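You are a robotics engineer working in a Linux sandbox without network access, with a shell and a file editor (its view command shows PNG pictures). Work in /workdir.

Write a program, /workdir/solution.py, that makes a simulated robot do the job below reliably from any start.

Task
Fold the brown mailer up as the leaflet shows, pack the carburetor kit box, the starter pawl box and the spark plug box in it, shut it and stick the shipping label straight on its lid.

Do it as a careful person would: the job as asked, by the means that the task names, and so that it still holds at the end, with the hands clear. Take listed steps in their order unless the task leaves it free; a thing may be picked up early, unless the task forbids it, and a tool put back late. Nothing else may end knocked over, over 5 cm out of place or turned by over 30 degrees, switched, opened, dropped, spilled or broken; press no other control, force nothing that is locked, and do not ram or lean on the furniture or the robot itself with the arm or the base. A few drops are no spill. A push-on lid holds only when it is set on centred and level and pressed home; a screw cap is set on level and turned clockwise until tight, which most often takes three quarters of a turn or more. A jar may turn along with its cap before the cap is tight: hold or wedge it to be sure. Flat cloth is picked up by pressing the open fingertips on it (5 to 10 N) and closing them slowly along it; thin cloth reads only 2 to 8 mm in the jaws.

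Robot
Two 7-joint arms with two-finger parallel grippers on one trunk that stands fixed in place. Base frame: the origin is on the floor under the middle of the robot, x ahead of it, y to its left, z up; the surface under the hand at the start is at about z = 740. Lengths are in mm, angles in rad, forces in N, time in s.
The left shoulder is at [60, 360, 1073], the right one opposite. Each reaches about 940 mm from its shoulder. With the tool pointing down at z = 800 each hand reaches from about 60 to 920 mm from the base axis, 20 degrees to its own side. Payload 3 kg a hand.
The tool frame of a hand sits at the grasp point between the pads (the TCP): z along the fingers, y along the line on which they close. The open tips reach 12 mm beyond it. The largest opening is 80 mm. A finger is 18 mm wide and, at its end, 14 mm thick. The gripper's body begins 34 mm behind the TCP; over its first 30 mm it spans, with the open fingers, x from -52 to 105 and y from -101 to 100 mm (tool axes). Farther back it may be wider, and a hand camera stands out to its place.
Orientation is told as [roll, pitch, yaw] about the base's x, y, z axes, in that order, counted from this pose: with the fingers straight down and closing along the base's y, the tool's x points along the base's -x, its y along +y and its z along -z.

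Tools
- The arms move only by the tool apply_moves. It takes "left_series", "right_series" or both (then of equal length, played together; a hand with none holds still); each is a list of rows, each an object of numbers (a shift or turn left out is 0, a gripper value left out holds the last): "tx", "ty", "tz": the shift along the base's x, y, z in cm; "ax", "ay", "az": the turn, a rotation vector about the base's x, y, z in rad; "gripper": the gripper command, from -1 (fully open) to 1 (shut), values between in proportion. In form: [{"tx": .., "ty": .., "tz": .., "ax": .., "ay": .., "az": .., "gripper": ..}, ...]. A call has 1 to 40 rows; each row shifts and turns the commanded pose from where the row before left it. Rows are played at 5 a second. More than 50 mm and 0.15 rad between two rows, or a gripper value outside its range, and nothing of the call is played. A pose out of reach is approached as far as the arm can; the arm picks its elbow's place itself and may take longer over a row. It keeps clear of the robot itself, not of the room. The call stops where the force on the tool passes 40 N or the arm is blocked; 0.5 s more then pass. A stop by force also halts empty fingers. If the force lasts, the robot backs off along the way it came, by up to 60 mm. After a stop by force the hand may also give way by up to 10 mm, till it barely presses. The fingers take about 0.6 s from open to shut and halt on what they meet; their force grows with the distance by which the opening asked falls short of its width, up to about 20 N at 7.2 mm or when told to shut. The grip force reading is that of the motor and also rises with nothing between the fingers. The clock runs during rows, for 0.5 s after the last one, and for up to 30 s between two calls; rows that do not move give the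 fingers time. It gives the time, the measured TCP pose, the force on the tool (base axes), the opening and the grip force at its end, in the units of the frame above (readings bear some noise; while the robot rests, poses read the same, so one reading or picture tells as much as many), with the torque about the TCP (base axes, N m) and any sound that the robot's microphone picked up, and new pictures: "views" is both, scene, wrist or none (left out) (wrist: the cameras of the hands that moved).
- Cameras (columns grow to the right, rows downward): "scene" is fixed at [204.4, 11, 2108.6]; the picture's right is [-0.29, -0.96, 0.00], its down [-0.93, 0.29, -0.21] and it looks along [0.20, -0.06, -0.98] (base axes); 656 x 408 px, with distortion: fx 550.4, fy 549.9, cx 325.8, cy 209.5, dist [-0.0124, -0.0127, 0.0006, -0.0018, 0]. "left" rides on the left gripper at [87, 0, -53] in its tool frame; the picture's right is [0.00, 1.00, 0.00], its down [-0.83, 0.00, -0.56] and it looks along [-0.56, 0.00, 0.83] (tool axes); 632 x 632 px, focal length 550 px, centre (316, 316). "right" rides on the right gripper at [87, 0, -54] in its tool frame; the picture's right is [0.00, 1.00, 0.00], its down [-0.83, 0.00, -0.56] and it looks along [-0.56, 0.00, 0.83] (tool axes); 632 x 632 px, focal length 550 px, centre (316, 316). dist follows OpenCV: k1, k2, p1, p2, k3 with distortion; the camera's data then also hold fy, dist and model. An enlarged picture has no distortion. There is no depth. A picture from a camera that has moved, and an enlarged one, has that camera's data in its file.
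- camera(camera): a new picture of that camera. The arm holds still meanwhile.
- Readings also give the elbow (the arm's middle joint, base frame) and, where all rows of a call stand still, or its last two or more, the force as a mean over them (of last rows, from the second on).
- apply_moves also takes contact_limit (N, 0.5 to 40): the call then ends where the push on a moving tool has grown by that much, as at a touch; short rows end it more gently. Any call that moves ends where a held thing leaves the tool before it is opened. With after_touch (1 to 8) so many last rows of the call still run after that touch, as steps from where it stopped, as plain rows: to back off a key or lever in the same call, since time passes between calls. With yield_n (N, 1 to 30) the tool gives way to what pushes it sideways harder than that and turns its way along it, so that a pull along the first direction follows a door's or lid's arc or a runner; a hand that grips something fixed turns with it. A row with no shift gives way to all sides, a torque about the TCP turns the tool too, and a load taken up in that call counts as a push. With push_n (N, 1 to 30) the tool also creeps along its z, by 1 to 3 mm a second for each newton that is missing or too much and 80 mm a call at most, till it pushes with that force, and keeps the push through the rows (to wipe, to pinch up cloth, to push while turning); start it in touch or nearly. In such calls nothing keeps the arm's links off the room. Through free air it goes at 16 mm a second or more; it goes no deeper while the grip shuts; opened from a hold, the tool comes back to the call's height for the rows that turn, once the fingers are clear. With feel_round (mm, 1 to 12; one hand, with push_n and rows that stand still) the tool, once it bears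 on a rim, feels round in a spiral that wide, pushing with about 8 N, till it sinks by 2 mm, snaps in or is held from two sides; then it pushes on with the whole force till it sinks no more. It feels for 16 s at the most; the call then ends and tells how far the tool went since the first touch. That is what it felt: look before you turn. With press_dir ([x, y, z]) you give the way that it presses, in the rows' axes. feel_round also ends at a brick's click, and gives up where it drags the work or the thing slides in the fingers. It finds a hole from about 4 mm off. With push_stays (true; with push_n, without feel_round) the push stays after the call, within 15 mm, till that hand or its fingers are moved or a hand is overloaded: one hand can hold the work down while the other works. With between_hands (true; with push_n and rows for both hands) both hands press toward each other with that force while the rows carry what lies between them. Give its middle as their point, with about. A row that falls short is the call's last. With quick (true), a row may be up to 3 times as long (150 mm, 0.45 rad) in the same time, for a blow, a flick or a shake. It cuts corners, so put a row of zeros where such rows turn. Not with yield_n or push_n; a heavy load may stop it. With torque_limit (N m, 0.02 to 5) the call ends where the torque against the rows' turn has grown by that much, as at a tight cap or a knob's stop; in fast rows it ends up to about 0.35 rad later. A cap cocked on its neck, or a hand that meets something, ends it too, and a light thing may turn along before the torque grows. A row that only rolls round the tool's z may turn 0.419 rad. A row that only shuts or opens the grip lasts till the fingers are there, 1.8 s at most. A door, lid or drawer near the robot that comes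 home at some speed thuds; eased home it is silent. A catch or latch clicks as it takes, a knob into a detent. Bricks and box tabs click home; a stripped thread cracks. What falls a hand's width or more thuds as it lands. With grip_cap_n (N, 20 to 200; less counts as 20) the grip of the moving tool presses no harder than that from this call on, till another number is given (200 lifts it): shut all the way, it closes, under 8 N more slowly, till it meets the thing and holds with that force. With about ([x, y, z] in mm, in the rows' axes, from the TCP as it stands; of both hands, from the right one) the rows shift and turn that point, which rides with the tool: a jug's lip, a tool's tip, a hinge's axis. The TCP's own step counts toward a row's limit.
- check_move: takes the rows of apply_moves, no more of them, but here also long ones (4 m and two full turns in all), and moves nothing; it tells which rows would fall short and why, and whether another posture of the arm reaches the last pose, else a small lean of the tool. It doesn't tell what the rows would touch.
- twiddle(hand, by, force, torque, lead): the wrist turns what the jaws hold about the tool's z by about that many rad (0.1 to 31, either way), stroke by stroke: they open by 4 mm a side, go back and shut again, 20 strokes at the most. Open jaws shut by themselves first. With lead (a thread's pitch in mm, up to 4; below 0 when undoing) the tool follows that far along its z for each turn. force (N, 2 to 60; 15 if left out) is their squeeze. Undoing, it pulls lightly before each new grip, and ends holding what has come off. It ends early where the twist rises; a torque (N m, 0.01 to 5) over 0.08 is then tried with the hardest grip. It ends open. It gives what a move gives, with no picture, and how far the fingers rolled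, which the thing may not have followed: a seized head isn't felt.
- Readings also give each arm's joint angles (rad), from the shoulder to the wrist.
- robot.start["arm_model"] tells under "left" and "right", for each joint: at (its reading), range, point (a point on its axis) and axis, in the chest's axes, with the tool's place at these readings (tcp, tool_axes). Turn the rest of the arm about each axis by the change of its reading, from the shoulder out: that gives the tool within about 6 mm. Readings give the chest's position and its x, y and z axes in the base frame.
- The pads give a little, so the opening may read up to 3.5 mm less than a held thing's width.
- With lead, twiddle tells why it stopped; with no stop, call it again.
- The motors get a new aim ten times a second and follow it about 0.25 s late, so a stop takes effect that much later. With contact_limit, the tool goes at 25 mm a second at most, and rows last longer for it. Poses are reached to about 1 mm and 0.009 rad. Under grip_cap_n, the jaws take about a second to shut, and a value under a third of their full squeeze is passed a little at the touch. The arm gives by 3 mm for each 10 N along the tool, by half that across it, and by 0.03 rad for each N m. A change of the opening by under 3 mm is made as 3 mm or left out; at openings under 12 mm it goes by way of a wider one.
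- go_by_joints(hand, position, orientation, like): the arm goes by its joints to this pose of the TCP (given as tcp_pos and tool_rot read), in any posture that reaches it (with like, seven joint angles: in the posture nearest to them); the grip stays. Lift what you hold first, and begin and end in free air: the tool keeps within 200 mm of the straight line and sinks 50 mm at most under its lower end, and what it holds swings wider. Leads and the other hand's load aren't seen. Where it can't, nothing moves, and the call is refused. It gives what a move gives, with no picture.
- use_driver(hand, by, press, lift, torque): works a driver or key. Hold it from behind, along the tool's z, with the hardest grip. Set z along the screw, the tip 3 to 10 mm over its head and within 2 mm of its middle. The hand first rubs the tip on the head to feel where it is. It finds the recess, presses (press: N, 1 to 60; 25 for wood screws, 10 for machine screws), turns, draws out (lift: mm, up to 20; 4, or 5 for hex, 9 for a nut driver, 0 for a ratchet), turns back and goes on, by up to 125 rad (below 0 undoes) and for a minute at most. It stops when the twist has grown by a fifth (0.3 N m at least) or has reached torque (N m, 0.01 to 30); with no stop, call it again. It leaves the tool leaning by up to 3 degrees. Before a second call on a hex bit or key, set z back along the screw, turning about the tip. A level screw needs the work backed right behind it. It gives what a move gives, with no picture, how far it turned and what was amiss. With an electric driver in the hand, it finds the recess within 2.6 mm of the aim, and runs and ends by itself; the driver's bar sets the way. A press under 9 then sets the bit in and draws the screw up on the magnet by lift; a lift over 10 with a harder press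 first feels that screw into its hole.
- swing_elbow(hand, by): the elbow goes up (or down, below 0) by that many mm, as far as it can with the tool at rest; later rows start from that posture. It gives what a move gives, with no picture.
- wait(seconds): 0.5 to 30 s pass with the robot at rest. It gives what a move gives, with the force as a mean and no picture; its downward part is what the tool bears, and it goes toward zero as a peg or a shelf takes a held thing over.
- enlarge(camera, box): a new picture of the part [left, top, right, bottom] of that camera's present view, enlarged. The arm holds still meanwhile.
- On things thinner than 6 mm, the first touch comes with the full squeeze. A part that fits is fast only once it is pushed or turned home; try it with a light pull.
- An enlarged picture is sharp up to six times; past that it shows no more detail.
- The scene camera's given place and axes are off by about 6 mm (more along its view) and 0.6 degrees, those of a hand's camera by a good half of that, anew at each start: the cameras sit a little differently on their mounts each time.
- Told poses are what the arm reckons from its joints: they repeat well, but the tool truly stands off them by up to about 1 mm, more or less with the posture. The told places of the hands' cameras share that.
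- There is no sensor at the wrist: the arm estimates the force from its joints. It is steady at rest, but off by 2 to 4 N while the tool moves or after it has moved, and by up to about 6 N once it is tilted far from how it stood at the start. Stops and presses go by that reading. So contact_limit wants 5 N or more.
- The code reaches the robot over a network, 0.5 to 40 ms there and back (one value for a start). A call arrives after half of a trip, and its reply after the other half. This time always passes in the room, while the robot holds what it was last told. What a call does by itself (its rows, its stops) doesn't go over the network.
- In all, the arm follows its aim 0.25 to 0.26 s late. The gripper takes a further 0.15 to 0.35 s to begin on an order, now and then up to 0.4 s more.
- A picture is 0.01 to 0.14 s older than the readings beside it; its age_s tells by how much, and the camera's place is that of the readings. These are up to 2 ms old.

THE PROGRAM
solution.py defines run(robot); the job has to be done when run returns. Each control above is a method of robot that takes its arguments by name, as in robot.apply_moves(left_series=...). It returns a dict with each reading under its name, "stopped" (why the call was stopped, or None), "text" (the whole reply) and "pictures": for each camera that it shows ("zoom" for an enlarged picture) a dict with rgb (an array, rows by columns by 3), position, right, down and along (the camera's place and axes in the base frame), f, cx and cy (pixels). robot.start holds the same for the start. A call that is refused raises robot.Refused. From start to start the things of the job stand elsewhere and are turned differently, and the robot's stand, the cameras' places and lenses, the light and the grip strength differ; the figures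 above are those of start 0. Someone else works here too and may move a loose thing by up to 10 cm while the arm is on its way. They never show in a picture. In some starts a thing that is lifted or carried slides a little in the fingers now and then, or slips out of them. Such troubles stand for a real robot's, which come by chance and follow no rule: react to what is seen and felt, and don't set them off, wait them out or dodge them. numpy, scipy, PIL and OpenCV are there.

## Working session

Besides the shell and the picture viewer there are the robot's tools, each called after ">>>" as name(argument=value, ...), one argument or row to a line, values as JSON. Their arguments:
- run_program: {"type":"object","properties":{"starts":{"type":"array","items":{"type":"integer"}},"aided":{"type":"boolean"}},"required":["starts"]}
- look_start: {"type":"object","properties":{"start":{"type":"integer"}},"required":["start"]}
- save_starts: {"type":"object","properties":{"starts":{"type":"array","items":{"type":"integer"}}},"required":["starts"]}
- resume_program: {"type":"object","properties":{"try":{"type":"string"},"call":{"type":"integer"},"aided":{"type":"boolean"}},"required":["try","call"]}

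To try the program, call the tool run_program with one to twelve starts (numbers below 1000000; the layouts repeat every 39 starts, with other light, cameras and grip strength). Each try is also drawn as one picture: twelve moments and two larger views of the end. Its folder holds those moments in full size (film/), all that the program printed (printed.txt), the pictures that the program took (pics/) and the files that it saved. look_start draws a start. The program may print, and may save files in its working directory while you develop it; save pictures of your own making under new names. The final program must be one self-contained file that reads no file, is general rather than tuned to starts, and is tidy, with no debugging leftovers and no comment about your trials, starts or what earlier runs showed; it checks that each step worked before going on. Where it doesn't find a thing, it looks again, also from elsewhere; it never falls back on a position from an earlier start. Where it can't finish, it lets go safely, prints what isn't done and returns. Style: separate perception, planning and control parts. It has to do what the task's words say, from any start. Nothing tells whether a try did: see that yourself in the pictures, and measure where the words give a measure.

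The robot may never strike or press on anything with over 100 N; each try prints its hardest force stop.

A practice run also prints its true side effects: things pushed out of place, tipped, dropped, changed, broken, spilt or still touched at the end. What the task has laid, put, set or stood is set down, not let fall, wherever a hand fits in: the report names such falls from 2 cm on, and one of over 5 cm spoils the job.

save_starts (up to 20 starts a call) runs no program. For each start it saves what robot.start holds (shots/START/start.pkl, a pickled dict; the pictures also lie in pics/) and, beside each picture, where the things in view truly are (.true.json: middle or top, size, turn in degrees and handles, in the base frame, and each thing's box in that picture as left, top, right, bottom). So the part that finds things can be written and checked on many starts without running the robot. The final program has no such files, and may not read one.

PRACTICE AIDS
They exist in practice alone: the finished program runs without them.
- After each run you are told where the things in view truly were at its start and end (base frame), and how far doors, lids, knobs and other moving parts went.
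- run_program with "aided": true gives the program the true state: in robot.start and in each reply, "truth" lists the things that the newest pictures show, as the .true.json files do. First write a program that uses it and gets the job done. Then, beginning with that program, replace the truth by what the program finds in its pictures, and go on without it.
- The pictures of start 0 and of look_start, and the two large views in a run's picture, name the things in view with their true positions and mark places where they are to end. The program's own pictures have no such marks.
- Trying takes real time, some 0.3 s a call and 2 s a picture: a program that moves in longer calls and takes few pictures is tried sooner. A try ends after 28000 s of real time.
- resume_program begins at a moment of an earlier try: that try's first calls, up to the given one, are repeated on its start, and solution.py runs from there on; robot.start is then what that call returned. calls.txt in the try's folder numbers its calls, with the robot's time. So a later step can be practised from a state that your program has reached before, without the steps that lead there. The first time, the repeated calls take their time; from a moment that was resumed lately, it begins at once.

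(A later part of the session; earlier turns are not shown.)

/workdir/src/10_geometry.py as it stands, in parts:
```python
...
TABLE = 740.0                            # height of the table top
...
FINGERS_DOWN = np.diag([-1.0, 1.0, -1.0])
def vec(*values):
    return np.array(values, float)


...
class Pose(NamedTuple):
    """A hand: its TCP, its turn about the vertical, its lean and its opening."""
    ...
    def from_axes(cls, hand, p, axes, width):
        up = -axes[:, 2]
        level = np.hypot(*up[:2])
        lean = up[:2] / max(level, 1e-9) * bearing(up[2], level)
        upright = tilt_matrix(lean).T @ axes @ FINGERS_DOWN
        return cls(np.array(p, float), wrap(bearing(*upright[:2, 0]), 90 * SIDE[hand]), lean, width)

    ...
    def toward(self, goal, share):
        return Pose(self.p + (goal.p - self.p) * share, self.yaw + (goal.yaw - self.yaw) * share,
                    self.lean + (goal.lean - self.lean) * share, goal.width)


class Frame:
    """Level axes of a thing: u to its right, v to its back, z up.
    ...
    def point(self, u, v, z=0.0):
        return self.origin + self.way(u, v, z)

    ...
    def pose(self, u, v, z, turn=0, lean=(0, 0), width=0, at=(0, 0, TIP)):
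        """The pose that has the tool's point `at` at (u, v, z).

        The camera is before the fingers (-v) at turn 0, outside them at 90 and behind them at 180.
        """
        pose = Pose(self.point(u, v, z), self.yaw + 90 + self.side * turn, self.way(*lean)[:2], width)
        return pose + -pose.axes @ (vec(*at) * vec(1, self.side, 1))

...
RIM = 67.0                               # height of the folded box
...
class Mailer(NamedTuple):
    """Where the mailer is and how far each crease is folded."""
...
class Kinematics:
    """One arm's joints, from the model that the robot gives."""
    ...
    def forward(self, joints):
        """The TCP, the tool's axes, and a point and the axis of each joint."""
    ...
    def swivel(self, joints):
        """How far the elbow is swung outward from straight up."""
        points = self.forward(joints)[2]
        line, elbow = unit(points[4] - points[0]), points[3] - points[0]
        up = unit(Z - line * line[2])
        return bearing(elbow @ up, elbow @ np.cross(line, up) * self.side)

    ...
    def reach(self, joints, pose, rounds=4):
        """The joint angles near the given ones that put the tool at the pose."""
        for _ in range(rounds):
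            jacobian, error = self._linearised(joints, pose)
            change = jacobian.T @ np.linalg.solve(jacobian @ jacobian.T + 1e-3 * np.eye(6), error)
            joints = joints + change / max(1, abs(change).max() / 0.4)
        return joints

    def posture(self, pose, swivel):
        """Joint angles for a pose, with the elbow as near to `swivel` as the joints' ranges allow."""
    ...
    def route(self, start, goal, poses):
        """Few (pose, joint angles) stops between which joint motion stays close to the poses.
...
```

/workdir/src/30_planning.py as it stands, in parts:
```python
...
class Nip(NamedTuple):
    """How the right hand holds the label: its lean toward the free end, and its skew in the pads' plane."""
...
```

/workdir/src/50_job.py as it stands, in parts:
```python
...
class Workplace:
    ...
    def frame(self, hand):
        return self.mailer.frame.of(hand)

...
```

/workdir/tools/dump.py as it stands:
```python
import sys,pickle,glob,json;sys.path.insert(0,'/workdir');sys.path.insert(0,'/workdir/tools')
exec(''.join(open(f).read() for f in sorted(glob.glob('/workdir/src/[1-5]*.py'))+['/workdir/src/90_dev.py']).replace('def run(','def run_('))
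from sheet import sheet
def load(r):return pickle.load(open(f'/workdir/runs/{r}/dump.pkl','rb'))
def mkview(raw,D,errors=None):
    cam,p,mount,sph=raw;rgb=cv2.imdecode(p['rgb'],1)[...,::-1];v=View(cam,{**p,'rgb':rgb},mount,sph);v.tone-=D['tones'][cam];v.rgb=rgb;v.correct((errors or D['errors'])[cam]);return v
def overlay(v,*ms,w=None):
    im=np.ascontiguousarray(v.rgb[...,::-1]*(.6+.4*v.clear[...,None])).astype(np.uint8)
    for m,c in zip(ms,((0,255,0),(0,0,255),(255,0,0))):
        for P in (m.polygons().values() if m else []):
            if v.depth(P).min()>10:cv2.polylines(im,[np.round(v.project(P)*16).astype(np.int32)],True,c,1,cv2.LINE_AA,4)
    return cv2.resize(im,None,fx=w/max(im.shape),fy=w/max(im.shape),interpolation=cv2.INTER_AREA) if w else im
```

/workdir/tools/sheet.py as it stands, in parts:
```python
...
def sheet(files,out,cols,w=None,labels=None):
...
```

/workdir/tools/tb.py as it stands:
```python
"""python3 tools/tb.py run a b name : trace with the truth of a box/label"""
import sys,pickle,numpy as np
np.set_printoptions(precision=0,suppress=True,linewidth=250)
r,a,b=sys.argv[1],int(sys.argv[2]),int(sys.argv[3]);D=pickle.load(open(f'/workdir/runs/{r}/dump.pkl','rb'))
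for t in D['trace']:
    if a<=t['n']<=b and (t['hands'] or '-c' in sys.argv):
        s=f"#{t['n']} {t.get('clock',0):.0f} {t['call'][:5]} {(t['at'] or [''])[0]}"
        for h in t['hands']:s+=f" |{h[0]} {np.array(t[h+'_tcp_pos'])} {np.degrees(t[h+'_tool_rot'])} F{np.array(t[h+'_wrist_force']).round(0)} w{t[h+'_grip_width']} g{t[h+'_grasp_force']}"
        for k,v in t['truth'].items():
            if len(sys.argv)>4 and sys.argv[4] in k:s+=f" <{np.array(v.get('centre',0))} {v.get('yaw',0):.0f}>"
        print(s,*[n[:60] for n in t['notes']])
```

```bash
cd /workdir; python3 tools/tb.py 071_start20 587 700 label -c | cut -c1-230; cat tools/sheet.py; cat > /tmp/labshots.py <<'E'
import sys;sys.path.insert(0,'/workdir/tools')
from dump import *
r,a=sys.argv[1],int(sys.argv[2]);D=load(r)
S=[(n,raw) for n,raw in D['shots'] if n>=a]
print([(n,raw[0]) for n,raw in S])
E
python3 /tmp/labshots.py 071_start20 587
```

```text
#587 0 camer look:1614 <[ 601. -200.  815.] -107> <[ 632. -210.  777.] -107>
#588 918 apply pick_label:2171 |r [ 451. -160.  927.] [-0. -6. 90.] F[-0.  1. -0.] w80.0 g0.1 <[ 601. -200.  815.] -107> <[ 632. -210.  777.] -107>
#589 918 go_by pick_label:2171 |r [ 521. -234.  953.] [ 0. -3. 90.] F[-0.  2. -0.] w80.0 g0.0 <[ 601. -200.  815.] -107> <[ 632. -210.  777.] -107>
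#590 920 go_by pick_label:2171 |r [ 602. -318.  982.] [ 0. -0. 90.] F[-2.  1.  1.] w80.0 g0.1 <[ 601. -200.  815.] -107> <[ 632. -210.  777.] -107>
#591 0 camer pick_label:2172 <[ 601. -200.  815.] -107> <[ 632. -210.  777.] -107>
#592 0 camer pick_label:2172 <[ 601. -200.  815.] -107> <[ 632. -210.  777.] -107>
#593 922 apply pick_label:2176 |r [ 602. -319.  982.] [-0. -0. 90.] F[-2.  1.  1.] w23.6 g0.0 <[ 601. -200.  815.] -107> <[ 632. -210.  777.] -107>
#594 924 go_by pick_label:2176 |r [ 558. -187.  943.] [-45.  -0.  73.] F[-1. -0.  1.] w23.6 g0.0 <[ 601. -200.  815.] -107> <[ 632. -210.  777.] -107>
#595 0 camer pick_label:2177 <[ 601. -200.  815.] -107> <[ 632. -210.  777.] -107>
#596 0 enlar pick_label:2177 <[ 601. -200.  815.] -107> <[ 632. -210.  777.] -107>
#597 926 apply pick_label:2178 |r [ 542. -182.  819.] [-45.  -0.  73.] F[-0.  0.  0.] w23.6 g0.0 <[ 601. -200.  815.] -107> <[ 632. -210.  777.] -107>
#598 927 apply pick_label:2179 |r [ 562. -189.  819.] [-45.   0.  73.] F[ 0. -0.  1.] w23.6 g0.1 <[ 601. -200.  815.] -107> <[ 632. -210.  777.] -107>
#599 929 apply pick_label:2180 |r [ 559. -188.  833.] [-46.   0.  72.] F[ 6. -2. 14.] w3.1 g27.9 <[ 603. -201.  824.] -107> <[ 632. -210.  777.] -107>
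#600 932 apply pick_label:2182 |r [ 588. -197.  954.] [-45.  -0.  73.] F[-1. -1.  1.] w0.3 g26.5 <[ 617. -205.  916.] -107> <[ 632. -210.  777.] -107>
#601 0 camer pick_label:2183 <[ 617. -205.  916.] -107> <[ 632. -210.  777.] -107>
#602 0 enlar pick_label:2183 <[ 617. -205.  916.] -108> <[ 632. -210.  777.] -107>
#603 935 go_by stick_label:2198 |r [527. -91. 995.] [ 0. -0. 80.] F[-2. -0.  0.] w0.3 g26.6 <[527. -90. 946.] -100> <[ 632. -210.  777.] -107>
#604 936 go_by stick_label:2199 |r [489. -25. 979.] [-19.  -2.  85.] F[-1.  0.  1.] w0.3 g26.1 <[503. -24. 932.] -95> <[ 632. -210.  777.] -107>
#605 938 go_by stick_label:2199 |r [434.  67. 956.] [-45.   0.  91.] F[-1. -2.  1.] w0.3 g26.8 <[466.  68. 918.] -89> <[ 632. -210.  777.] -107>
#606 0 enlar look:1614 <[466.  68. 918.] -89> <[ 632. -210.  777.] -107>
#607 0 camer look:1614 <[466.  68. 918.] -89> <[ 632. -210.  777.] -107>
#608 0 camer look:1614 <[466.  68. 918.] -89> <[ 632. -210.  777.] -107>
#609 939 apply stick_label:2201 |l [490. 342. 927.] [  0.  -6. -90.] F[ 1.  1. -1.] w80.0 g0.0 <[466.  67. 918.] -89> <[ 632. -210.  777.] -107>
#610 942 go_by stick_label:2201 |l [554. 180. 970.] [   0.   -0. -133.] F[ 1.  0. -1.] w80.0 g0.1 <[466.  67. 918.] -89>
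#611 0 enlar stick_label:2202 <[466.  67. 918.] -89>
#612 0 camer stick_label:2202 <[466.  67. 918.] -89>
#613 0 camer stick_label:2202 <[466.  67. 918.] -89>
#614 945 apply stick_label:2203 |r [424.  66. 867.] [-45.   0.  91.] F[-0.  0.  3.] w0.3 g26.3 <[464.  67. 837.] -89>
#615 0 enlar stick_label:2204 <[464.  67. 837.] -89>
#616 0 camer stick_label:2204 <[464.  67. 837.] -89>
#617 0 camer stick_label:2204 <[464.  67. 838.] -89>
#618 947 apply stick_label:2205 |r [406.  65. 830.] [-45.  -0.  91.] F[1. 0. 3.] w0.3 g25.8 <[451.  66. 819.] -89>
#619 0 enlar stick_label:2206 <[451.  66. 819.] -89>
#620 0 camer stick_label:2206 <[451.  66. 819.] -89>
#621 0 camer stick_label:2206 <[451.  66. 819.] -89>
#622 950 apply stick_label:2207 |r [350.  64. 862.] [-45.  -0.  91.] F[-0.  0.  1.] w16.4 g0.1 <[386.  51. 833.] -109>
#623 952 apply stick_label:2209 |r [350.  63. 953.] [-45.  -0.  91.] F[ 0. -1.  2.] w16.4 g0.0 <[376.  54. 809.] -109>
#624 0 enlar stick_label:2210 <[376.  54. 809.] -109>
#625 0 camer stick_label:2210 <[376.  54. 809.] -109>
#626 0 camer stick_label:2210 <[376.  54. 809.] -109>
#627 954 go_by stand_by:1664 |l [490. 337. 927.] [  0.  -6. -90.] F[-1. -1. -1.] w80.0 g0.0 <[376.  54. 809.] -109>
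#628 955 apply press_label:2188 |r [350.  64. 953.] [-45.  -0.  91.] F[ 0. -1.  1.] w28.5 g0.1 <[376.  54. 809.] -109>
#629 957 go_by press_label:2188 |r [448.  66. 880.] [0. 0. 1.] F[-2.  2.  0.] w28.5 g0.2 <[376.  54. 809.] -109>
#630 959 apply press_label:2190 |r [447.  67. 829.] [ 0. -0.  2.] F[-0.  1.  0.] w28.5 g0.1 <[376.  54. 809.] -109>
#631 961 apply press_label:2191 |r [447.  67. 820.] [ 0. -0.  2.] F[-2. -1.  8.] w27.9 g0.1 <[376.  54. 809.] -109>
#632 962 apply press_label:2190 |r [462.  66. 826.] [-0.  0.  1.] F[-1.  0.  1.] w28.5 g0.0 <[376.  54. 809.] -109>
#633 964 apply press_label:2191 |r [461.  67. 812.] [-0. -0.  1.] F[-2. -0. -0.] w28.5 g0.1 <[376.  54. 809.] -109>
#634 965 apply press_label:2190 |r [476.  67. 829.] [0. 0. 2.] F[-2.  1. -0.] w28.5 g0.1 <[376.  54. 809.] -109>
#635 967 apply press_label:2191 |r [476.  67. 813.] [0. 0. 2.] F[-1.  1.  2.] w28.5 g0.0 <[376.  54. 809.] -109>
#636 968 apply press_label:2190 |r [488.  68. 829.] [ 0. -0.  2.] F[-1.  0.  0.] w28.5 g0.0 <[376.  54. 809.] -109>
#637 970 apply press_label:2191 |r [488.  68. 807.] [ 0. -0.  2.] F[-2.  0.  0.] w28.5 g0.0 <[376.  54. 809.] -109>
#638 972 apply press_label:2190 |r [434.  66. 830.] [0. 0. 1.] F[-1.  1. -0.] w28.5 g0.1 <[376.  54. 809.] -109>
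#639 974 apply press_label:2191 |r [434.  66. 821.] [-0.  0.  1.] F[-2. -1.  5.] w28.8 g0.6 <[376.  54. 809.] -109>
#640 975 apply press_label:2190 |r [420.  65. 827.] [0. 0. 1.] F[-2.  1.  0.] w28.5 g0.1 <[376.  54. 809.] -109>
#641 977 apply press_label:2191 |r [419.  66. 820.] [ 0. -0.  2.] F[-2. -1.  7.] w28.5 g0.6 <[376.  54. 808.] -109>
#642 978 apply press_label:2190 |r [406.  65. 827.] [ 0. -0.  2.] F[-1.  1.  0.] w28.5 g0.1 <[376.  54. 808.] -109>
#643 980 apply press_label:2191 |r [406.  66. 821.] [ 0. -0.  2.] F[-2. -2.  8.] w28.8 g1.5 <[376.  54. 808.] -109>
#644 981 apply press_label:2192 |r [406.  64. 908.] [ 0. -0.  2.] F[-2.  1.  1.] w28.5 g0.0 <[376.  54. 808.] -109>
#645 983 go_by stand_by:1664 |r [428. -42. 917.] [ 2. -2. 43.] F[-1.  1.  0.] w28.5 g0.1 <[376.  54. 808.] -109>
#646 985 go_by stand_by:1664 |r [ 452. -165.  927.] [-0. -6. 90.] F[-1.  1.  0.] w28.5 g0.0 <[376.  54. 808.] -109> <[ 632. -210.  777.] -107>
#647 0 enlar look:1614 <[376.  54. 808.] -109> <[ 632. -210.  777.] -107>
#648 0 camer look:1614 <[376.  54. 808.] -109> <[ 632. -210.  777.] -107>
#649 0 camer look:1614 <[376.  54. 808.] -109> <[ 632. -210.  777.] -107>
import sys,cv2,numpy as np
def sheet(files,out,cols,w=None,labels=None):
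    ims=[cv2.imread(f) if isinstance(f,str) else f for f in files]
    if w: ims=[cv2.resize(i,(w,int(i.shape[0]*w/i.shape[1])),interpolation=cv2.INTER_AREA) for i in ims]
    H=max(i.shape[0] for i in ims);W=max(i.shape[1] for i in ims)
    rows=(len(ims)+cols-1)//cols
    S=np.zeros((rows*H,cols*W,3),np.uint8)
    for k,i in enumerate(ims):
        i=i.copy()
        if labels: cv2.putText(i,str(labels[k]),(4,18),0,0.6,(0,255,255),2)
        S[k//cols*H:k//cols*H+i.shape[0],k%cols*W:k%cols*W+i.shape[1]]=i
    cv2.imwrite(out,S)
if __name__=='__main__':
    out=sys.argv[1];cols=int(sys.argv[2]);w=int(sys.argv[3]);fs=sys.argv[4:]
    sheet(fs,out,cols,w or None,[f.split('/')[-1][:-4] for f in fs])
[(587, 'right'), (591, 'right'), (592, 'scene'), (595, 'right'), (596, 'scene'), (601, 'right'), (602, 'scene'), (606, 'scene'), (607, 'left'), (608, 'right'), (611, 'scene'), (612, 'left'), (613, 'right'), (615, 'scene'), (616, 'left'), (617, 'right'), (619, 'scene'), (620, 'left'), (621, 'right'), (624, 'scene'), (625, 'left'), (626, 'right'), (647, 'scene'), (648, 'left'), (649, 'right')]
```

```bash
cd /workdir; cat > /tmp/labshots.py <<'E'
import sys;sys.path.insert(0,'/workdir/tools')
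from dump import *
r=sys.argv[1];D=load(r);ns=[int(x) for x in sys.argv[2].split(',')]
S={n:raw for n,raw in D['shots']}
ims=[cv2.resize(cv2.imdecode(S[n][1]['rgb'],1),(400,400),interpolation=cv2.INTER_AREA) for n in ns]
sheet(ims,'/workdir/v/lab.png',4,None,ns)
E
python3 /tmp/labshots.py 071_start20 591,595,601,602,611,612,613,616,619,620,621,624,625,647,648,649; python3 -c "
import json,glob
f=sorted(glob.glob('/workdir/shots/20/*.true.json')+glob.glob('/workdir/shots/20/pics/*.true.json'))
print(f)
for t in json.load(open(f[-1])):
    if 'label' in t['name'] or t['name']=='brown mailer': print(t)
"
```

```text
['/workdir/shots/20/pics/000_left.true.json', '/workdir/shots/20/pics/000_right.true.json', '/workdir/shots/20/pics/000_scene.true.json']Traceback (most recent call last):
  File "<string>", line 6, in <module>
    if 'label' in t['name'] or t['name']=='brown mailer': print(t)
                  ~^^^^^^^^
TypeError: string indices must be integers, not 'str'
```

View /workdir/v/lab.png

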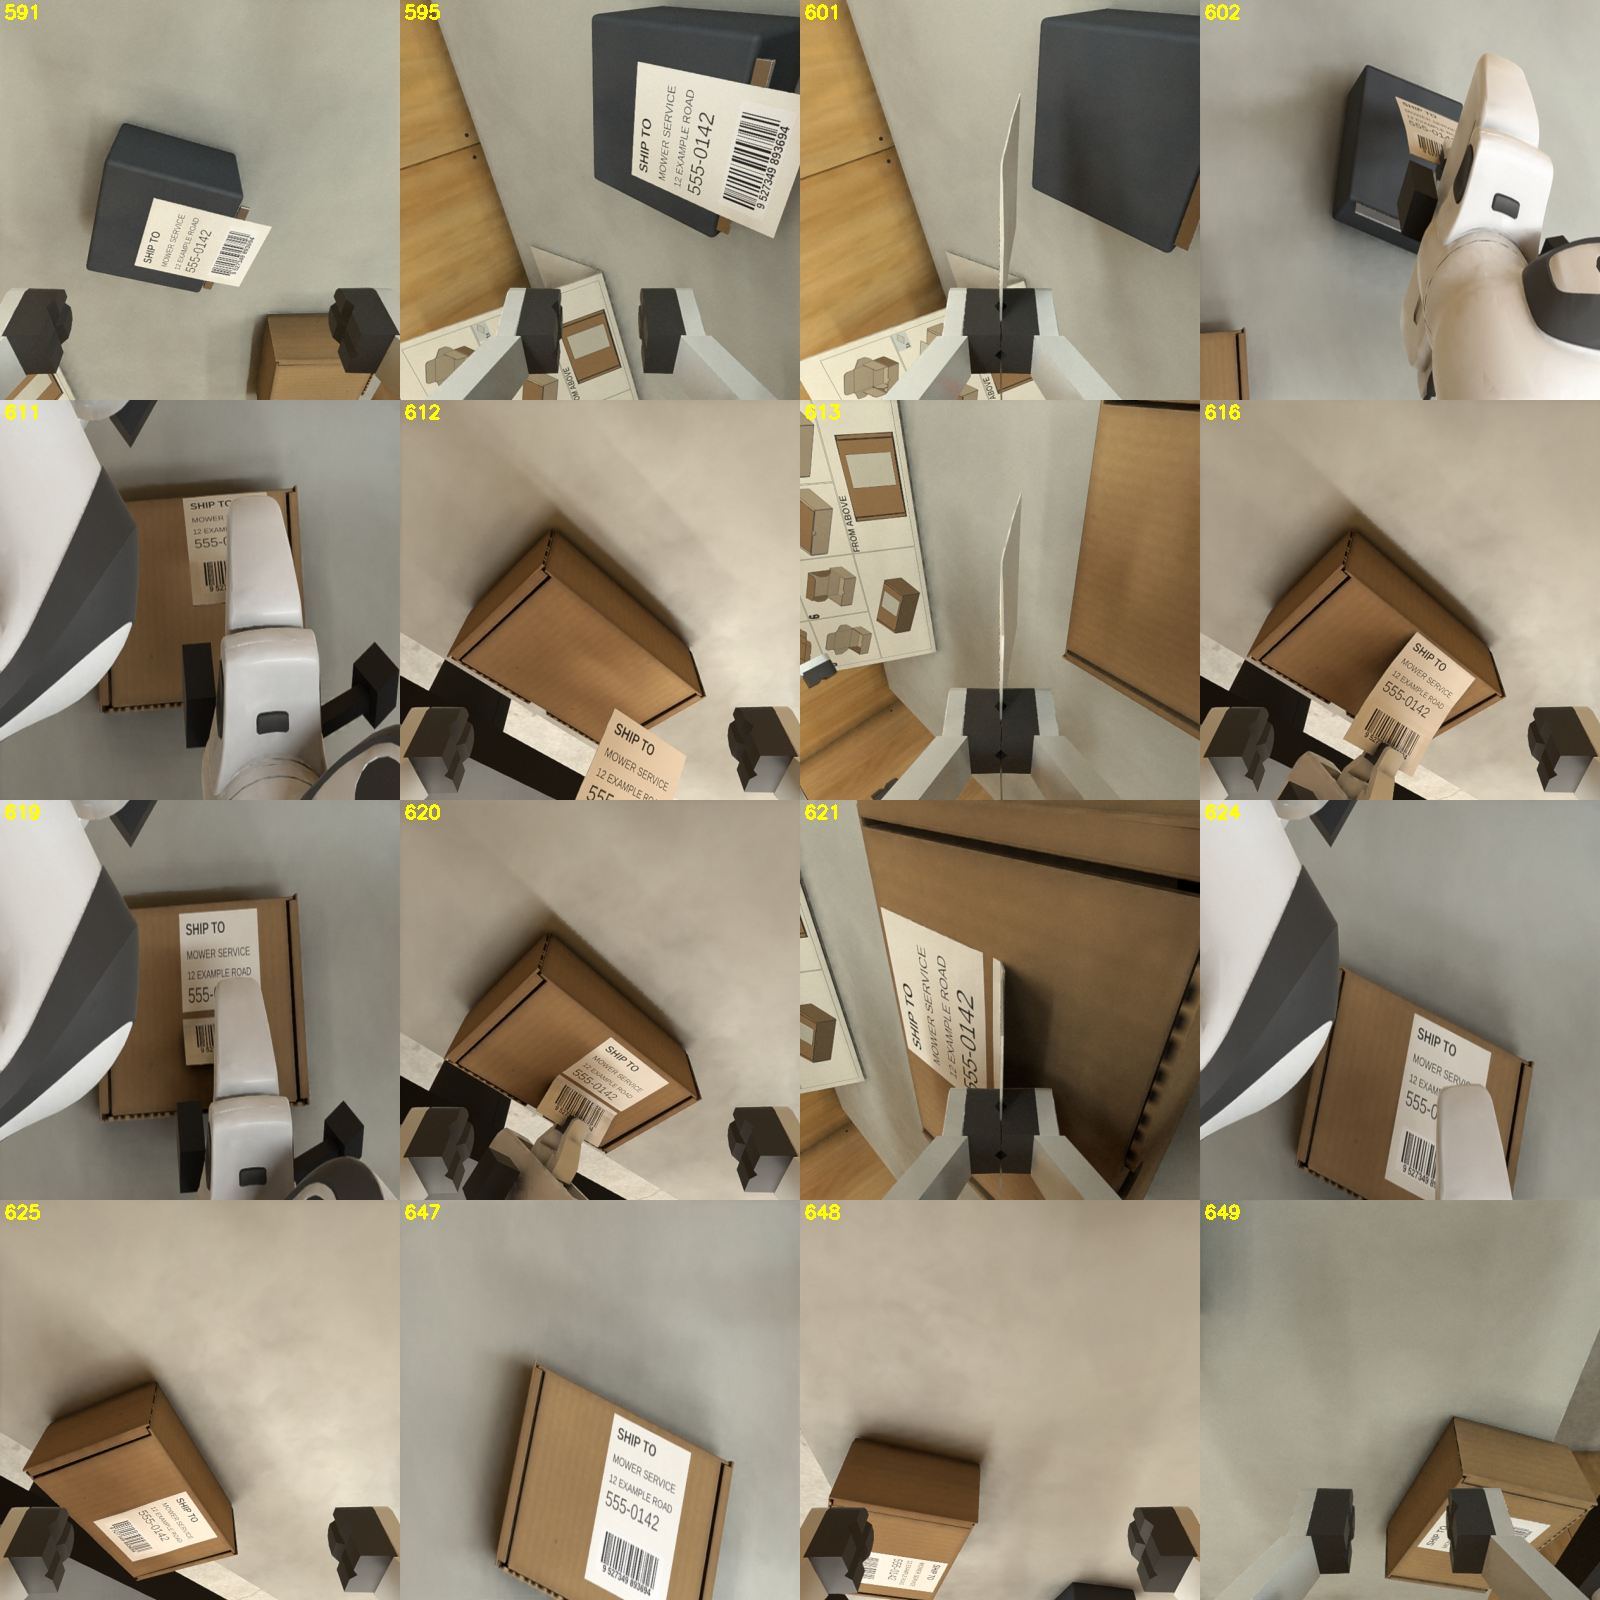

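```bash
cd /workdir; grep -A14 -e '--- 18' runs/071_start14/log.txt | cut -c1-330; cat > /tmp/inhand.py <<'E'
import sys;sys.path.insert(0,'/workdir/tools')
from dump import *
for s in (2,7,14,19,20,24,25,27,32,34,35):
    D=load(f'071_start{s}');out=[];first=True
    for t in D['trace']:
        if t['at'] and t['at'][0] in('pick_label:2182','stick_label:2198','stick_label:2199','stick_label:2203') and 'shipping label' in t['truth'] and 'right_tcp_pos' in t:
            R=Rotation.from_euler('xyz',t['right_tool_rot']).as_matrix()@FINGERS_DOWN
            out.append(f"{(np.array(t['truth']['shipping label']['centre'])-t['right_tcp_pos'])@R}")
            if first: q=np.round(t['right_joint angles'],2).tolist();first=False;rot=np.degrees(t['right_tool_rot']).round()
    print(s,q,rot,*out[:5])
E
python3 /tmp/inhand.py; cat dev/dry2.py
```

```text
#511 801s --- 18 stick the label on the lid
#528 824s REFUSED go_by_joints right [ 446.9 -291.3  994.8] it found no way there; nothing moved
#530 826s REFUSED go_by_joints right [ 446.9 -291.3  994.8] it found no way there; nothing moved
#531 826s ['stick_label:2198'] right hand out of reach, approached as far as the arm can: row 1 (row 1: joint 5, 6 at its end (1 is at the shoulder); s
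#531 826s FAILED a pose is out of reach
#532 827s ['back_off:1769'] right hand out of reach, approached as far as the arm can: row 1 (row 1: joint 1, 5, 6 at its end (1 is at the shoulder)
#535 831s ['withdraw:1756'] right hand out of reach, approached as far as the arm can: row 1 (row 1: joint 1, 5, 6 at its end (1 is at the shoulder)
#542 834s true 438.2 -40.7 -90.5 front=89 back=91 lid=91 tuck=89 Rfe=90 Rbe=87 Router=90 Rtop=88 Rinner=92 Rwg=89 Lfe=90 Lbe=85 Louter=90 Ltop=82 Linner=97 Lwg=89 | miss [-0.5  0.2  0.3] {'lid': -4, 'Rwg': 18, 'Ltop': 3, 'Linner': -7}
#542 834s --- 18 stick the label on the lid
#544 837s ['pick_label:2171'] right hand out of reach, approached as far as the arm can: row 1 (row 1: joint 5, 6 at its end (1 is at the shoulder); s
#544 837s FAILED a pose is out of reach
#545 838s ['back_off:1769'] right hand out of reach, approached as far as the arm can: row 1 (row 1: joint 1, 5, 6 at its end (1 is at the shoulder)
#549 844s ['withdraw:1756'] right hand out of reach, approached as far as the arm can: row 1 (row 1: joint 5, 6 at its end (1 is at the shoulder); s
#555 846s true 438.2 -40.7 -90.5 front=91 back=91 lid=91 tuck=89 Rfe=90 Rbe=87 Router=90 Rtop=88 Rinner=92 Rwg=89 Lfe=90 Lbe=85 Louter=90 Ltop=82 Linner=97 Lwg=89 | miss [-0.3  0.6  0.3] {'lid': -5, 'Rwg': 18, 'Linner': -7}
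#555 846s --- 18 stick the label on the lid
#557 849s ['pick_label:2171'] right hand out of reach, approached as far as the arm can: row 1 (row 1: joint 1, 5, 6 at its end (1 is at the shoulder)
#557 849s FAILED a pose is out of reach
#558 850s ['back_off:1769'] right hand out of reach, approached as far as the arm can: row 1 (row 1: joint 5, 6 at its end (1 is at the shoulder); s
#562 856s ['withdraw:1756'] right hand out of reach, approached as far as the arm can: row 1 (row 1: joint 1, 5, 6 at its end (1 is at the shoulder)
2 [-0.92, 0.67, 1.26, 2.15, -1.78, 1.03, 0.38] [-45.  -0.  57.] [-0.2  4.9 45.7] [ 0.2  0.1 47.6] [ 0.5  5.5 45.8] [ 0.3 -6.3 45.8]
7 [-1.0, 0.54, 0.85, 2.09, -2.05, -0.1, -0.21] [-45.   0. 111.] [ 1.1  5.1 51.3] [ 2.   3.  51.7] [ 2.   0.3 52.1] [ 2.3  1.5 51.8] [ 1.9  6.  51.8]
14 [-2.13, 0.56, 1.42, 2.64, -2.09, -0.2, -0.67] [-45.  -0. 113.] [ 2.7  4.1 49.5] [ 2.3  2.5 48.9] [ 2.3  2.8 48.8]
19 [-1.27, 0.56, 1.12, 2.21, -2.08, 0.24, 0.01] [-45.  -0.  90.] [ 1.4  4.5 48.9] [ 0.9 -0.7 49.3] [ 1.5  2.  49.2] [ 1.   4.9 49. ] [ 1.4 -7.6 48.5]
20 [-1.07, 0.55, 1.47, 2.41, -1.83, 0.89, 0.42] [-45.  -0.  73.] [-0.7  5.1 48.3] [-0.5  0.4 49.1] [-0.7  1.8 49.1] [-0.7  5.  49.6] [-0.1 -7.1 49. ]
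24 [-2.07, 0.76, 1.5, 2.71, -2.02, 0.06, -0.72] [-45.   0. 113.] [ 0.9  5.  49. ] [ 0.4  0.5 49.2] [ 1.6  2.5 49.5] [ 1.1  5.3 49.2] [ 1.2 -6.6 48.9]
25 [-1.0, 0.7, 0.9, 1.94, -1.78, 0.19, -0.36] [-45.   0.  94.] [ 0.3  5.1 50. ] [ 0.9 -0.4 50.7] [ 1.3  2.4 51.1] [ 0.9  5.5 51.1] [ 1.1 -7.6 50.4]
27 [-1.39, 0.52, 1.49, 2.46, -2.02, 0.58, 0.28] [-45.   0.  81.] [ 0.6  4.3 49.7] [ 1.2 -0.5 49.9] [ 1.7  1.9 50.5] [ 1.7  4.6 49.7] [ 1.7 -7.3 49.7]
32 [-2.47, 0.44, 1.99, 2.77, -2.08, 0.08, -0.08] [-38.   0.  90.] [ 0.4  4.3 51.9] [ 0.6 -1.  51.4] [ 0.5  1.8 52.3] [ 0.8  3.7 52.6] [  0.8 -13.3  49.9]
34 [-1.07, 0.84, 1.01, 2.0, -1.32, 0.1, -1.17] [-45.   0. 114.] [-0.2  5.5 47. ] [-0.5  1.1 47.8] [ 0.5  3.6 48. ] [ 0.6  5.3 47.9] [ 0.4 -6.1 46.9]
35 [-0.9, 0.77, 0.98, 1.88, -1.83, 0.43, -0.18] [-45.   0.  85.] [ 0.6  5.1 51.7] [ 1.  0. 52.] [ 1.8  2.6 52.4] [ 1.3  4.7 51.8] [ 1.3 -7.5 51.6]
"""kinematic dry run: python3 dev/dry2.py layouts [from to]"""
import sys,pickle,json,types,collections,numpy as np
sys.path.insert(0,'/workdir')
src=''.join(open(f).read() for f in sorted(__import__('glob').glob('/workdir/src/[1-5]*.py')))
S=types.ModuleType('sol');exec(compile(src,'sol','exec'),S.__dict__);globals().update({k:v for k,v in S.__dict__.items() if k[0]!='_'})
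np.set_printoptions(precision=1,suppress=True,linewidth=200)
EDGE=json.load(open('/workdir/tools/edges.json'))
def parts(w):
    P={'body':((-20,-102,-108),(20,102,-34)),'cam':((72,-20,-83),(108,20,-50)),'stalk':((20,-10,-95),(72,10,-70)),'blk':((-52,-17,-84),(-20,17,-46)),'l7':((-42,-42,-260),(42,42,-108)),
       'f+':((-9,w/2,-8),(9,w/2+13.3,12.2)),'f-':((-9,-w/2-13.3,-8),(9,-w/2,12.2)),'u+':((-10,w/2+2,-34),(10,w/2+23,-14)),'u-':((-10,-w/2-23,-34),(10,-w/2-2,-14))}
    return list(P),np.array([v[0] for v in P.values()],float),np.array([v[1] for v in P.values()],float)
def cloud(lo,hi,d=14): return np.stack(np.meshgrid(*[np.linspace(a,b,int((b-a)/d)+2) for a,b in zip(lo,hi)]),-1).reshape(-1,3)
def boxd(pts,lo,hi):
    q=np.maximum(lo[:,None]-pts,pts-hi[:,None]);return np.linalg.norm(np.maximum(q,0),axis=2)+np.minimum(q.max(2),0)
PC={k:(lambda g,p:g[polygon_distance(*g.T,p.outline)<1])(cloud(p.outline.min(0).tolist()+[0],p.outline.max(0).tolist()+[0],12)[::2,:2],p) for k,p in PANELS.items()}
def links(K,q):
    c,C,P,Ax=K.forward(q);a=Ax[5]*K.side
    L=[(P[3],P[3]*.45+P[4]*.55,62),(P[3]*.45+P[4]*.55+a*45,P[4]+a*70,45),(P[4],P[4]+a*60,52),(P[4],c-C[:,2]*215,50),(c-C[:,2]*155,c-C[:,2]*245,48)]
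    return np.concatenate([np.c_[np.linspace(a,b,6),[r]*6] for a,b,r in L])
class Fake:
    class Refused(Exception):pass
    def __init__(s,n):
        st=pickle.load(open(f'/workdir/shots/{n}/start.pkl','rb'));st.update(text='',stopped=None);s.start=st;s.s=dict(st);s.t=0;s.n=0
        s.K={h:Kinematics(st['arm_model'][h],h,vec(*st['chest position'])) for h in HANDS};s.q={h:vec(*st[h+'_joint angles']) for h in HANDS}
        s.K['left'].low[1]=s.K['right'].low[1]=-1.73
        s.P={h:(vec(*st[h+'_tcp_pos']),Rotation.from_euler('xyz',st[h+'_tool_rot']).as_matrix()@FINGERS_DOWN) for h in HANDS}
        s.T={}
        for c in('scene','left','right'):s.T.update({t['name']:t for t in json.load(open(f'/workdir/shots/{n}/pics/000_{c}.true.json'))['things']})
        s.edge=EDGE[str(n)];t=s.T['shipping label'];s.label=Frame(t['centre'],t['yaw'],height=815)
        s.feeder=cloud((-60,-28,-75),(60,92,0),15)@s.label.axes.T+s.label.origin;s.worst={};s.card=None
        s.leaf=np.array([(s.edge+490+z*.3,y,740+z) for y in range(-250,251,25) for z in range(0,266,22)])
    def where(s):
        f=sys._getframe(2);L=[]
        while f:
            if f.f_code.co_filename=='sol' and isinstance(f.f_locals.get('self'),Workplace):L.append(f'{f.f_code.co_name}:{f.f_lineno-L0}')
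            f=f.f_back
        return f'{s.step}.'+'<'.join(L[:2])
    def note(s,k,v,lim):
        if v<lim:k=(s.at,k);s.worst[k]=min(s.worst.get(k,1e9),v)
    def check(s,P,q,moving,free):
        J=s.job
        if J.mailer and s.card is not J.mailer:
            s.card=J.mailer;pl=J.mailer.placements();s.pts=np.concatenate([PC[k]@R[:,:2].T+t for k,(R,t) in pl.items()]);s.names=[k for k in pl for _ in PC[k]]
        Kk={h:links(s.K[h],q[h]) for h in HANDS};H={h:parts(s.s[h+'_grip_width']) for h in HANDS}
        a,b=Kk.values();s.note('arms',(np.linalg.norm(a[:,None,:3]-b[:,:3],axis=2)-a[:,3:]-b[:,3]).min(),20)
        for h in HANDS:
            o=OTHER[h];N,lo,hi=H[h];loc=lambda X_:(X_-P[h][0])@P[h][1]
            d=boxd(loc(Kk[o][:,:3]),lo[:4],hi[:4])-Kk[o][:,3];s.note(h[0]+' hand/arm',d.min(),25)
            if h not in moving:continue
            m=np.minimum(q[h]-s.K[h].low,s.K[h].high-q[h]);s.note(f'{h[0]} j{m.argmin()+1}',m.min()*100,10);s.note(h[0]+' j2neg',q[h][1]*100,0)
            if np.linalg.norm(P[h][0]-P[o][0])<330:
                pts=np.concatenate([cloud(l,u,22) for l,u in zip(*H[o][1:])])@P[o][1].T+P[o][0];d=boxd(loc(pts),lo,hi).min(1);s.note(f'{h[0]} {N[d.argmin()]}/hand',d.min(),15)
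            V=np.array([list(itertools.product(*zip(l,u))) for l,u in zip(lo,hi)])@P[h][1].T+P[h][0];z=np.where(V[...,0]>s.edge,V[...,2],999).min(1)[:9 if free else 5];s.note(f'{h[0]} {N[z.argmin()]}/table',z.min()-740,6)
            s.note(h[0]+' arm/table',(Kk[h][:,2]-Kk[h][:,3]).min()-740,20)
            for name,pts,k,lim in(('feeder',s.feeder,9 if 'label' not in s.at else 5,10),('leaflet',s.leaf,9,10)):
                d=boxd(loc(pts),lo[:k],hi[:k]).min(1);s.note(f'{h[0]} {N[d.argmin()]}/{name}',d.min(),lim)
            if s.card and (free or '-c' in sys.argv):
                k=9 if free else 5;d=boxd(loc(s.pts),lo[:k],hi[:k]);i,j=np.unravel_index(d.argmin(),d.shape);s.note(f'{h[0]} {N[i]}/{s.names[j]}',d.min(),10 if free else 3)
                d=np.linalg.norm(Kk[h][:,None,:3]-s.pts[::3],axis=2)-Kk[h][:,3:];s.note(f'{h[0]} arm/card',d.min(),5)
            for n,B in J.boxes.items():
                if np.linalg.norm(P[h][0][:2]-B[:2])<200 and not('pick_box' in s.at or 'pack' in s.at or 'park' in s.at):
                    d=boxd(loc(B.corners),lo,hi).min(1);s.note(f'{h[0]} {N[d.argmin()]}/box',d.min(),10)
    def reply(s):
        for h in HANDS:s.s.update({h+'_tcp_pos':s.P[h][0].tolist(),h+'_tool_rot':Rotation.from_matrix(s.P[h][1]@FINGERS_DOWN).as_euler('xyz').tolist(),h+'_joint angles':s.q[h].tolist()})
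        s.n+=1;return dict(s.s)
    def solve(s,h,q):
        p,R=s.P[h];pose=types.SimpleNamespace(p=p,axes=R);q=np.clip(s.K[h].reach(q,pose,3),s.K[h].low,s.K[h].high);e=np.linalg.norm(s.K[h].forward(q)[0]-p);s.note(h[0]+' reach',-e,-2.5);return q
    def apply_moves(s,left_series=None,right_series=None,**kw):
        R={h:r for h,r in(('left',left_series),('right',right_series)) if r};s.at=s.where();n=len(next(iter(R.values())));s.t+=n*.2+.5;assert n<=40
        for i in range(n):
            moved=False
            for h,rows in R.items():
                r=rows[i];d=vec(r['tx'],r['ty'],r['tz'])*10;a=vec(r['ax'],r['ay'],r['az']);assert np.linalg.norm(d)<=50 and np.linalg.norm(a)<=.15,(s.at,d,a)
                s.P[h]=(s.P[h][0]+d,Rotation.from_rotvec(a).as_matrix()@s.P[h][1]);s.s[h+'_grip_width']=round(40*(1-r['gripper']),1)
                if abs(np.r_[d,a]).max()>1e-6:s.q[h]=s.solve(h,s.q[h]);moved=True
                s.s[h+'_wrist_force']=[0,0,kw.get('push_n',0)]
            if moved and (i%2 or i==n-1):s.check(s.P,s.q,R,False)
        return s.reply()
    def go_by_joints(s,hand,position,orientation,like):
        h=hand;s.at=s.where()+'T';q0=s.q[h];s.P[h]=(vec(*position),Rotation.from_euler('xyz',orientation).as_matrix()@FINGERS_DOWN);s.q[h]=s.solve(h,vec(*like));D=abs(s.q[h]-q0).max();s.t+=.6+D*1.4;s.s[h+'_wrist_force']=[0,0,0]
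        for t in np.linspace(0,1,int(D/.12)+2)[1:]:
            q=q0+(s.q[h]-q0)*t;s.check({**s.P,h:s.K[h].forward(q)[:2]},{**s.q,h:q},[h],True)
        return s.reply()
    def wait(s,seconds):s.t+=seconds;return s.reply()
class Blind:
    def __getattr__(s,k):return lambda *a,**k:None
class Dry(Job):
    def __init__(s,r):
        super().__init__(r);s.r=r;r.job=s;s.eyes=Blind();real=s.arms.width
        def width(h):
            f=sys._getframe(1);n=f.f_code.co_name
            return {'pinch':2.9,'pinch_flap':2.9,'roll_side':9.1,'lock_side':9.1,'pick_label':.4}.get(n) or (f.f_locals['box'].size[1] if 'box' in f.f_locals else real(h))
        s.arms.width=width
    def survey(s):
        T=s.r.T;t=T['brown mailer'];s.mailer=Mailer.flat(*t['centre'][:2],t['yaw']);s.edge=s.r.edge;s.label=s.r.label
        s.boxes={k:Box(*T[k]['centre'][:2],T[k]['yaw'],BOX_SIZES[k]) if k in T else Box(s.edge+300,480,0,BOX_SIZES[k]) for k in BOX_SIZES}
        for h in HANDS:s.arms.unfold(h,rest_pose(h))
    def look(s,worked=None,*a,**k):s.mailer=s.mailer.folded(worked or {})
    def search(s,finder,views,hand):
        L=sys._getframe(1).f_locals;return s.boxes[L['name']] if 'name' in L else s.label
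    def confirm(s):pass
    def set_down(s,*a):super().set_down(*a);s.done=True
S.box_in_mailer=lambda *a:'box' in sys._getframe(1).f_locals
L0=src[:src.index('ENDS = {')].count('\n')-6
def one(n):
    r=Fake(n);j=Dry(r);err=''
    for i,(name,f,_) in enumerate(j.steps()[:TO]):
        r.step=i
        try:f()
        except Failed as e:err=f'{name}: {e}';break
        if i<FROM:r.worst={}
    return n,r.worst,err,r.t,r.n,tuple(j.places or ())
a=[x for x in sys.argv[1:] if x[0]!='-'];FROM,TO=(int(a[1]),int(a[2])) if len(a)>1 else (0,99)
if __name__=='__main__':
    import multiprocessing as mp
    A=collections.defaultdict(list)
    for n,w,err,t,c,pl in mp.Pool(2).imap(one,range(39) if a[0]=='all' else map(int,a[0].split(','))):
        if err or a[0]!='all':print(n,f'{t:.0f}s {c} calls',np.array(pl).ravel(),err)
        for k,v in w.items():A[k].append((round(v),n))
    G=collections.defaultdict(list)
    for (at,k),v in A.items():v.sort();G[at].append(f'{k} '+','.join(f'{x}@{n}' for x,n in v[:2])+(f'(x{len(v)})' if len(v)>2 else ''))
    for at,v in sorted(G.items(),key=lambda a:int(a[0].split('.')[0])):print(at,'|',' ; '.join(v[:5]))
```

```bash
cd /workdir; cat > /tmp/tf.py <<'E'
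import sys;sys.path.insert(0,'/workdir/tools')
from dump import *
np.set_printoptions(precision=2,suppress=True,linewidth=200)
for s in (7,14,24,32,34):
    D=load(f'071_start{s}');st=[x for x in pickle.load(open(f'runs/071_start{s}/states.pkl','rb')) if x['step']==18][0]
    K=Kinematics(st['start']['arm_model']['right'],'right',vec(*st['start']['chest position']))
    t=[t for t in D['trace'] if t['at'] and t['at'][0]=='pick_label:2182'][0];q=vec(*t['right_joint angles'])
    P=Pose.from_axes('right',t['right_tcp_pos'],Rotation.from_euler('xyz',t['right_tool_rot']).as_matrix()@FINGERS_DOWN,0)
    M=Mailer(*st['mailer']);frame=Frame(M.frame.point(20,2),M.yaw,height=TABLE+RIM+1);hov=Nip(45,0).pose(frame,-4,140)
    mid=P.toward(hov,.4)._replace(lean=vec(0,0))+40*Z;g=K.posture(mid,45)
    print(s,P.p,q,'swivel',K.swivel(q).round(),'->',mid.p,g,K.swivel(g).round())
    print('  z',np.array([K.forward(q+(g-q)*a)[0][2] for a in np.linspace(0,1,9)]).round(),'dev',np.array([np.linalg.norm(K.forward(q+(g-q)*a)[0]-(P.p+(mid.p-P.p)*a)) for a in np.linspace(0,1,9)]).round())
    n=16;poses=[P.toward(hov,i/n) for i in range(n+1)];goal=K.reach(K.posture(Nip(45,0).pose(frame,-32,14),45),hov);r=K.route(q,goal,poses)
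    print('  route',None if r is None else [j for p,j in r])
E
python3 /tmp/tf.py; python3 tools/tb.py 071_start14 511 531 | cut -c1-200
```

```text
7 [ 663.  -342.4  953.9] [-1.    0.54  0.85  2.09 -2.05 -0.1  -0.21] swivel 23.0 -> [ 578.95 -204.14  994.99] [-1.1   0.75  1.55  2.13 -0.84  1.16 -0.91] 45.0
  z [953. 963. 969. 974. 975. 976. 979. 984. 995.] dev [ 1. 33. 58. 73. 77. 72. 57. 33.  0.]
  route [array([-1.13,  0.47,  1.17,  2.29, -2.17,  0.16,  0.13]), array([-1.13,  0.36,  1.41,  2.44, -2.05,  0.37,  0.32]), array([-1.  ,  0.47,  1.58,  2.5 , -1.87,  0.72,  0.39]), array([-0.63,  0.65,  1.56,  2.43, -1.77,  1.13,  0.5 ])]
14 [ 459.5 -445.3  953.9] [-2.13  0.56  1.42  2.64 -2.09 -0.2  -0.67] swivel 32.0 -> [ 446.56 -291.24  994.99] [-1.81  0.82  2.02  2.61 -0.82  1.13 -1.01] 45.0
  z [954. 961. 966. 970. 974. 977. 980. 986. 995.] dev [ 1. 37. 64. 80. 85. 80. 63. 36.  0.]
  route [array([-2.14,  0.73,  1.71,  2.8 , -2.24,  0.18, -0.26]), array([-1.95,  0.69,  1.94,  2.86, -2.17,  0.45,  0.11]), array([-1.51,  0.71,  1.94,  2.82, -1.98,  0.81,  0.31]), array([-0.97,  0.68,  1.78,  2.64, -1.82,  1.1 ,  0.49])]
24 [ 477.1 -392.4  954.2] [-2.07  0.76  1.5   2.71 -2.02  0.07 -0.72] swivel 44.0 -> [ 456.54 -239.7   995.17] [-1.61  0.79  1.95  2.54 -0.82  1.13 -0.9 ] 45.0
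  z [954. 958. 962. 966. 969. 973. 978. 985. 995.] dev [ 0. 29. 51. 64. 68. 64. 51. 29.  0.]
  route [array([-1.69,  0.72,  1.88,  2.82, -2.1 ,  0.61,  0.15]), array([-1.24,  0.69,  1.84,  2.72, -1.92,  0.91,  0.36]), array([-0.73,  0.65,  1.66,  2.52, -1.77,  1.13,  0.52])]
32 [ 452.3 -414.5  954.5] [-2.47  0.44  1.99  2.77 -2.08  0.07 -0.08] swivel 23.0 -> [ 442.03 -272.96  995.35] [-1.77  0.82  2.02  2.61 -0.81  1.13 -0.72] 45.0
  z [955. 970. 983. 991. 995. 996. 994. 994. 995.] dev [ 1. 33. 57. 71. 76. 70. 56. 32.  0.]
  route [array([-2.26,  0.61,  2.06,  2.88, -2.  ,  0.37,  0.03]), array([-1.9 ,  0.67,  2.06,  2.88, -1.93,  0.65,  0.21]), array([-1.44,  0.68,  1.96,  2.8 , -1.87,  0.91,  0.38]), array([-0.97,  0.68,  1.78,  2.64, -1.81,  1.11,  0.49])]
34 [ 738.4 -353.3  954.2] [-1.07  0.84  1.01  2.   -1.32  0.1  -1.17] swivel 39.0 -> [ 628.18 -223.62  995.17] [-0.99  0.76  1.43  1.97 -0.83  1.19 -1.07] 45.0
  z [954. 956. 958. 961. 965. 970. 977. 985. 995.] dev [ 1. 16. 27. 33. 35. 33. 26. 15.  0.]
  route [array([-1.12,  0.73,  1.15,  2.16, -1.92,  0.23, -0.37]), array([-1.13,  0.61,  1.35,  2.35, -2.04,  0.43,  0.04]), array([-1.06,  0.6 ,  1.55,  2.48, -1.97,  0.71,  0.26]), array([-0.8 ,  0.65,  1.62,  2.5 , -1.83,  1.03,  0.44])]
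#512 803 apply pick_label:2171 |r [ 487. -293.  927.] [ 0. -6. 90.] F[ 2. -0. -2.] w79.7 g0.1
#513 805 go_by pick_label:2171 |r [ 500. -440.  982.] [-0.  0. 90.] F[0. 0. 0.] w79.7 g0.0
#516 808 apply pick_label:2176 |r [ 500. -440.  982.] [-0.  0. 90.] F[1. 1. 0.] w24.2 g0.0
#517 811 apply pick_label:2176 |r [ 431. -458. 1032.] [-45.   0. 113.] F[ 2. -2. -0.] w24.2 g0.1
#518 814 go_by pick_label:2176 |r [ 431. -458. 1032.] [-45.   0. 114.] F[-0. -1. -1.] w24.2 g0.0
#519 816 go_by pick_label:2176 |r [ 431. -457.  942.] [-45.   0. 114.] F[ 1. -2.  1.] w24.2 g0.0
#522 818 apply pick_label:2178 |r [ 416. -464.  819.] [-45.   0. 113.] F[-0. -2.  1.] w24.2 g0.1
#523 819 apply pick_label:2179 |r [ 436. -456.  819.] [-45.  -0. 113.] F[-0. -0.  0.] w24.2 g0.0
#524 821 apply pick_label:2180 |r [ 432. -458.  834.] [-46.  -0. 114.] F[10.  1. 14.] w1.9 g39.9
#525 824 apply pick_label:2182 |r [ 460. -445.  954.] [-45.  -0. 113.] F[ 1. -2. -2.] w0.3 g38.4
#529 826 apply stick_label:2198 |r [ 453. -368.  974.] [-23.  -2. 109.] F[ 1. -1. -1.] w0.3 g39.3
#531 826 apply stick_label:2198 |r [ 453. -355.  977.] [-19.  -2. 108.] F[ 1. -0. -1.] w0.3 g39.1 right hand out of reach, approached as far as the arm can: r
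```

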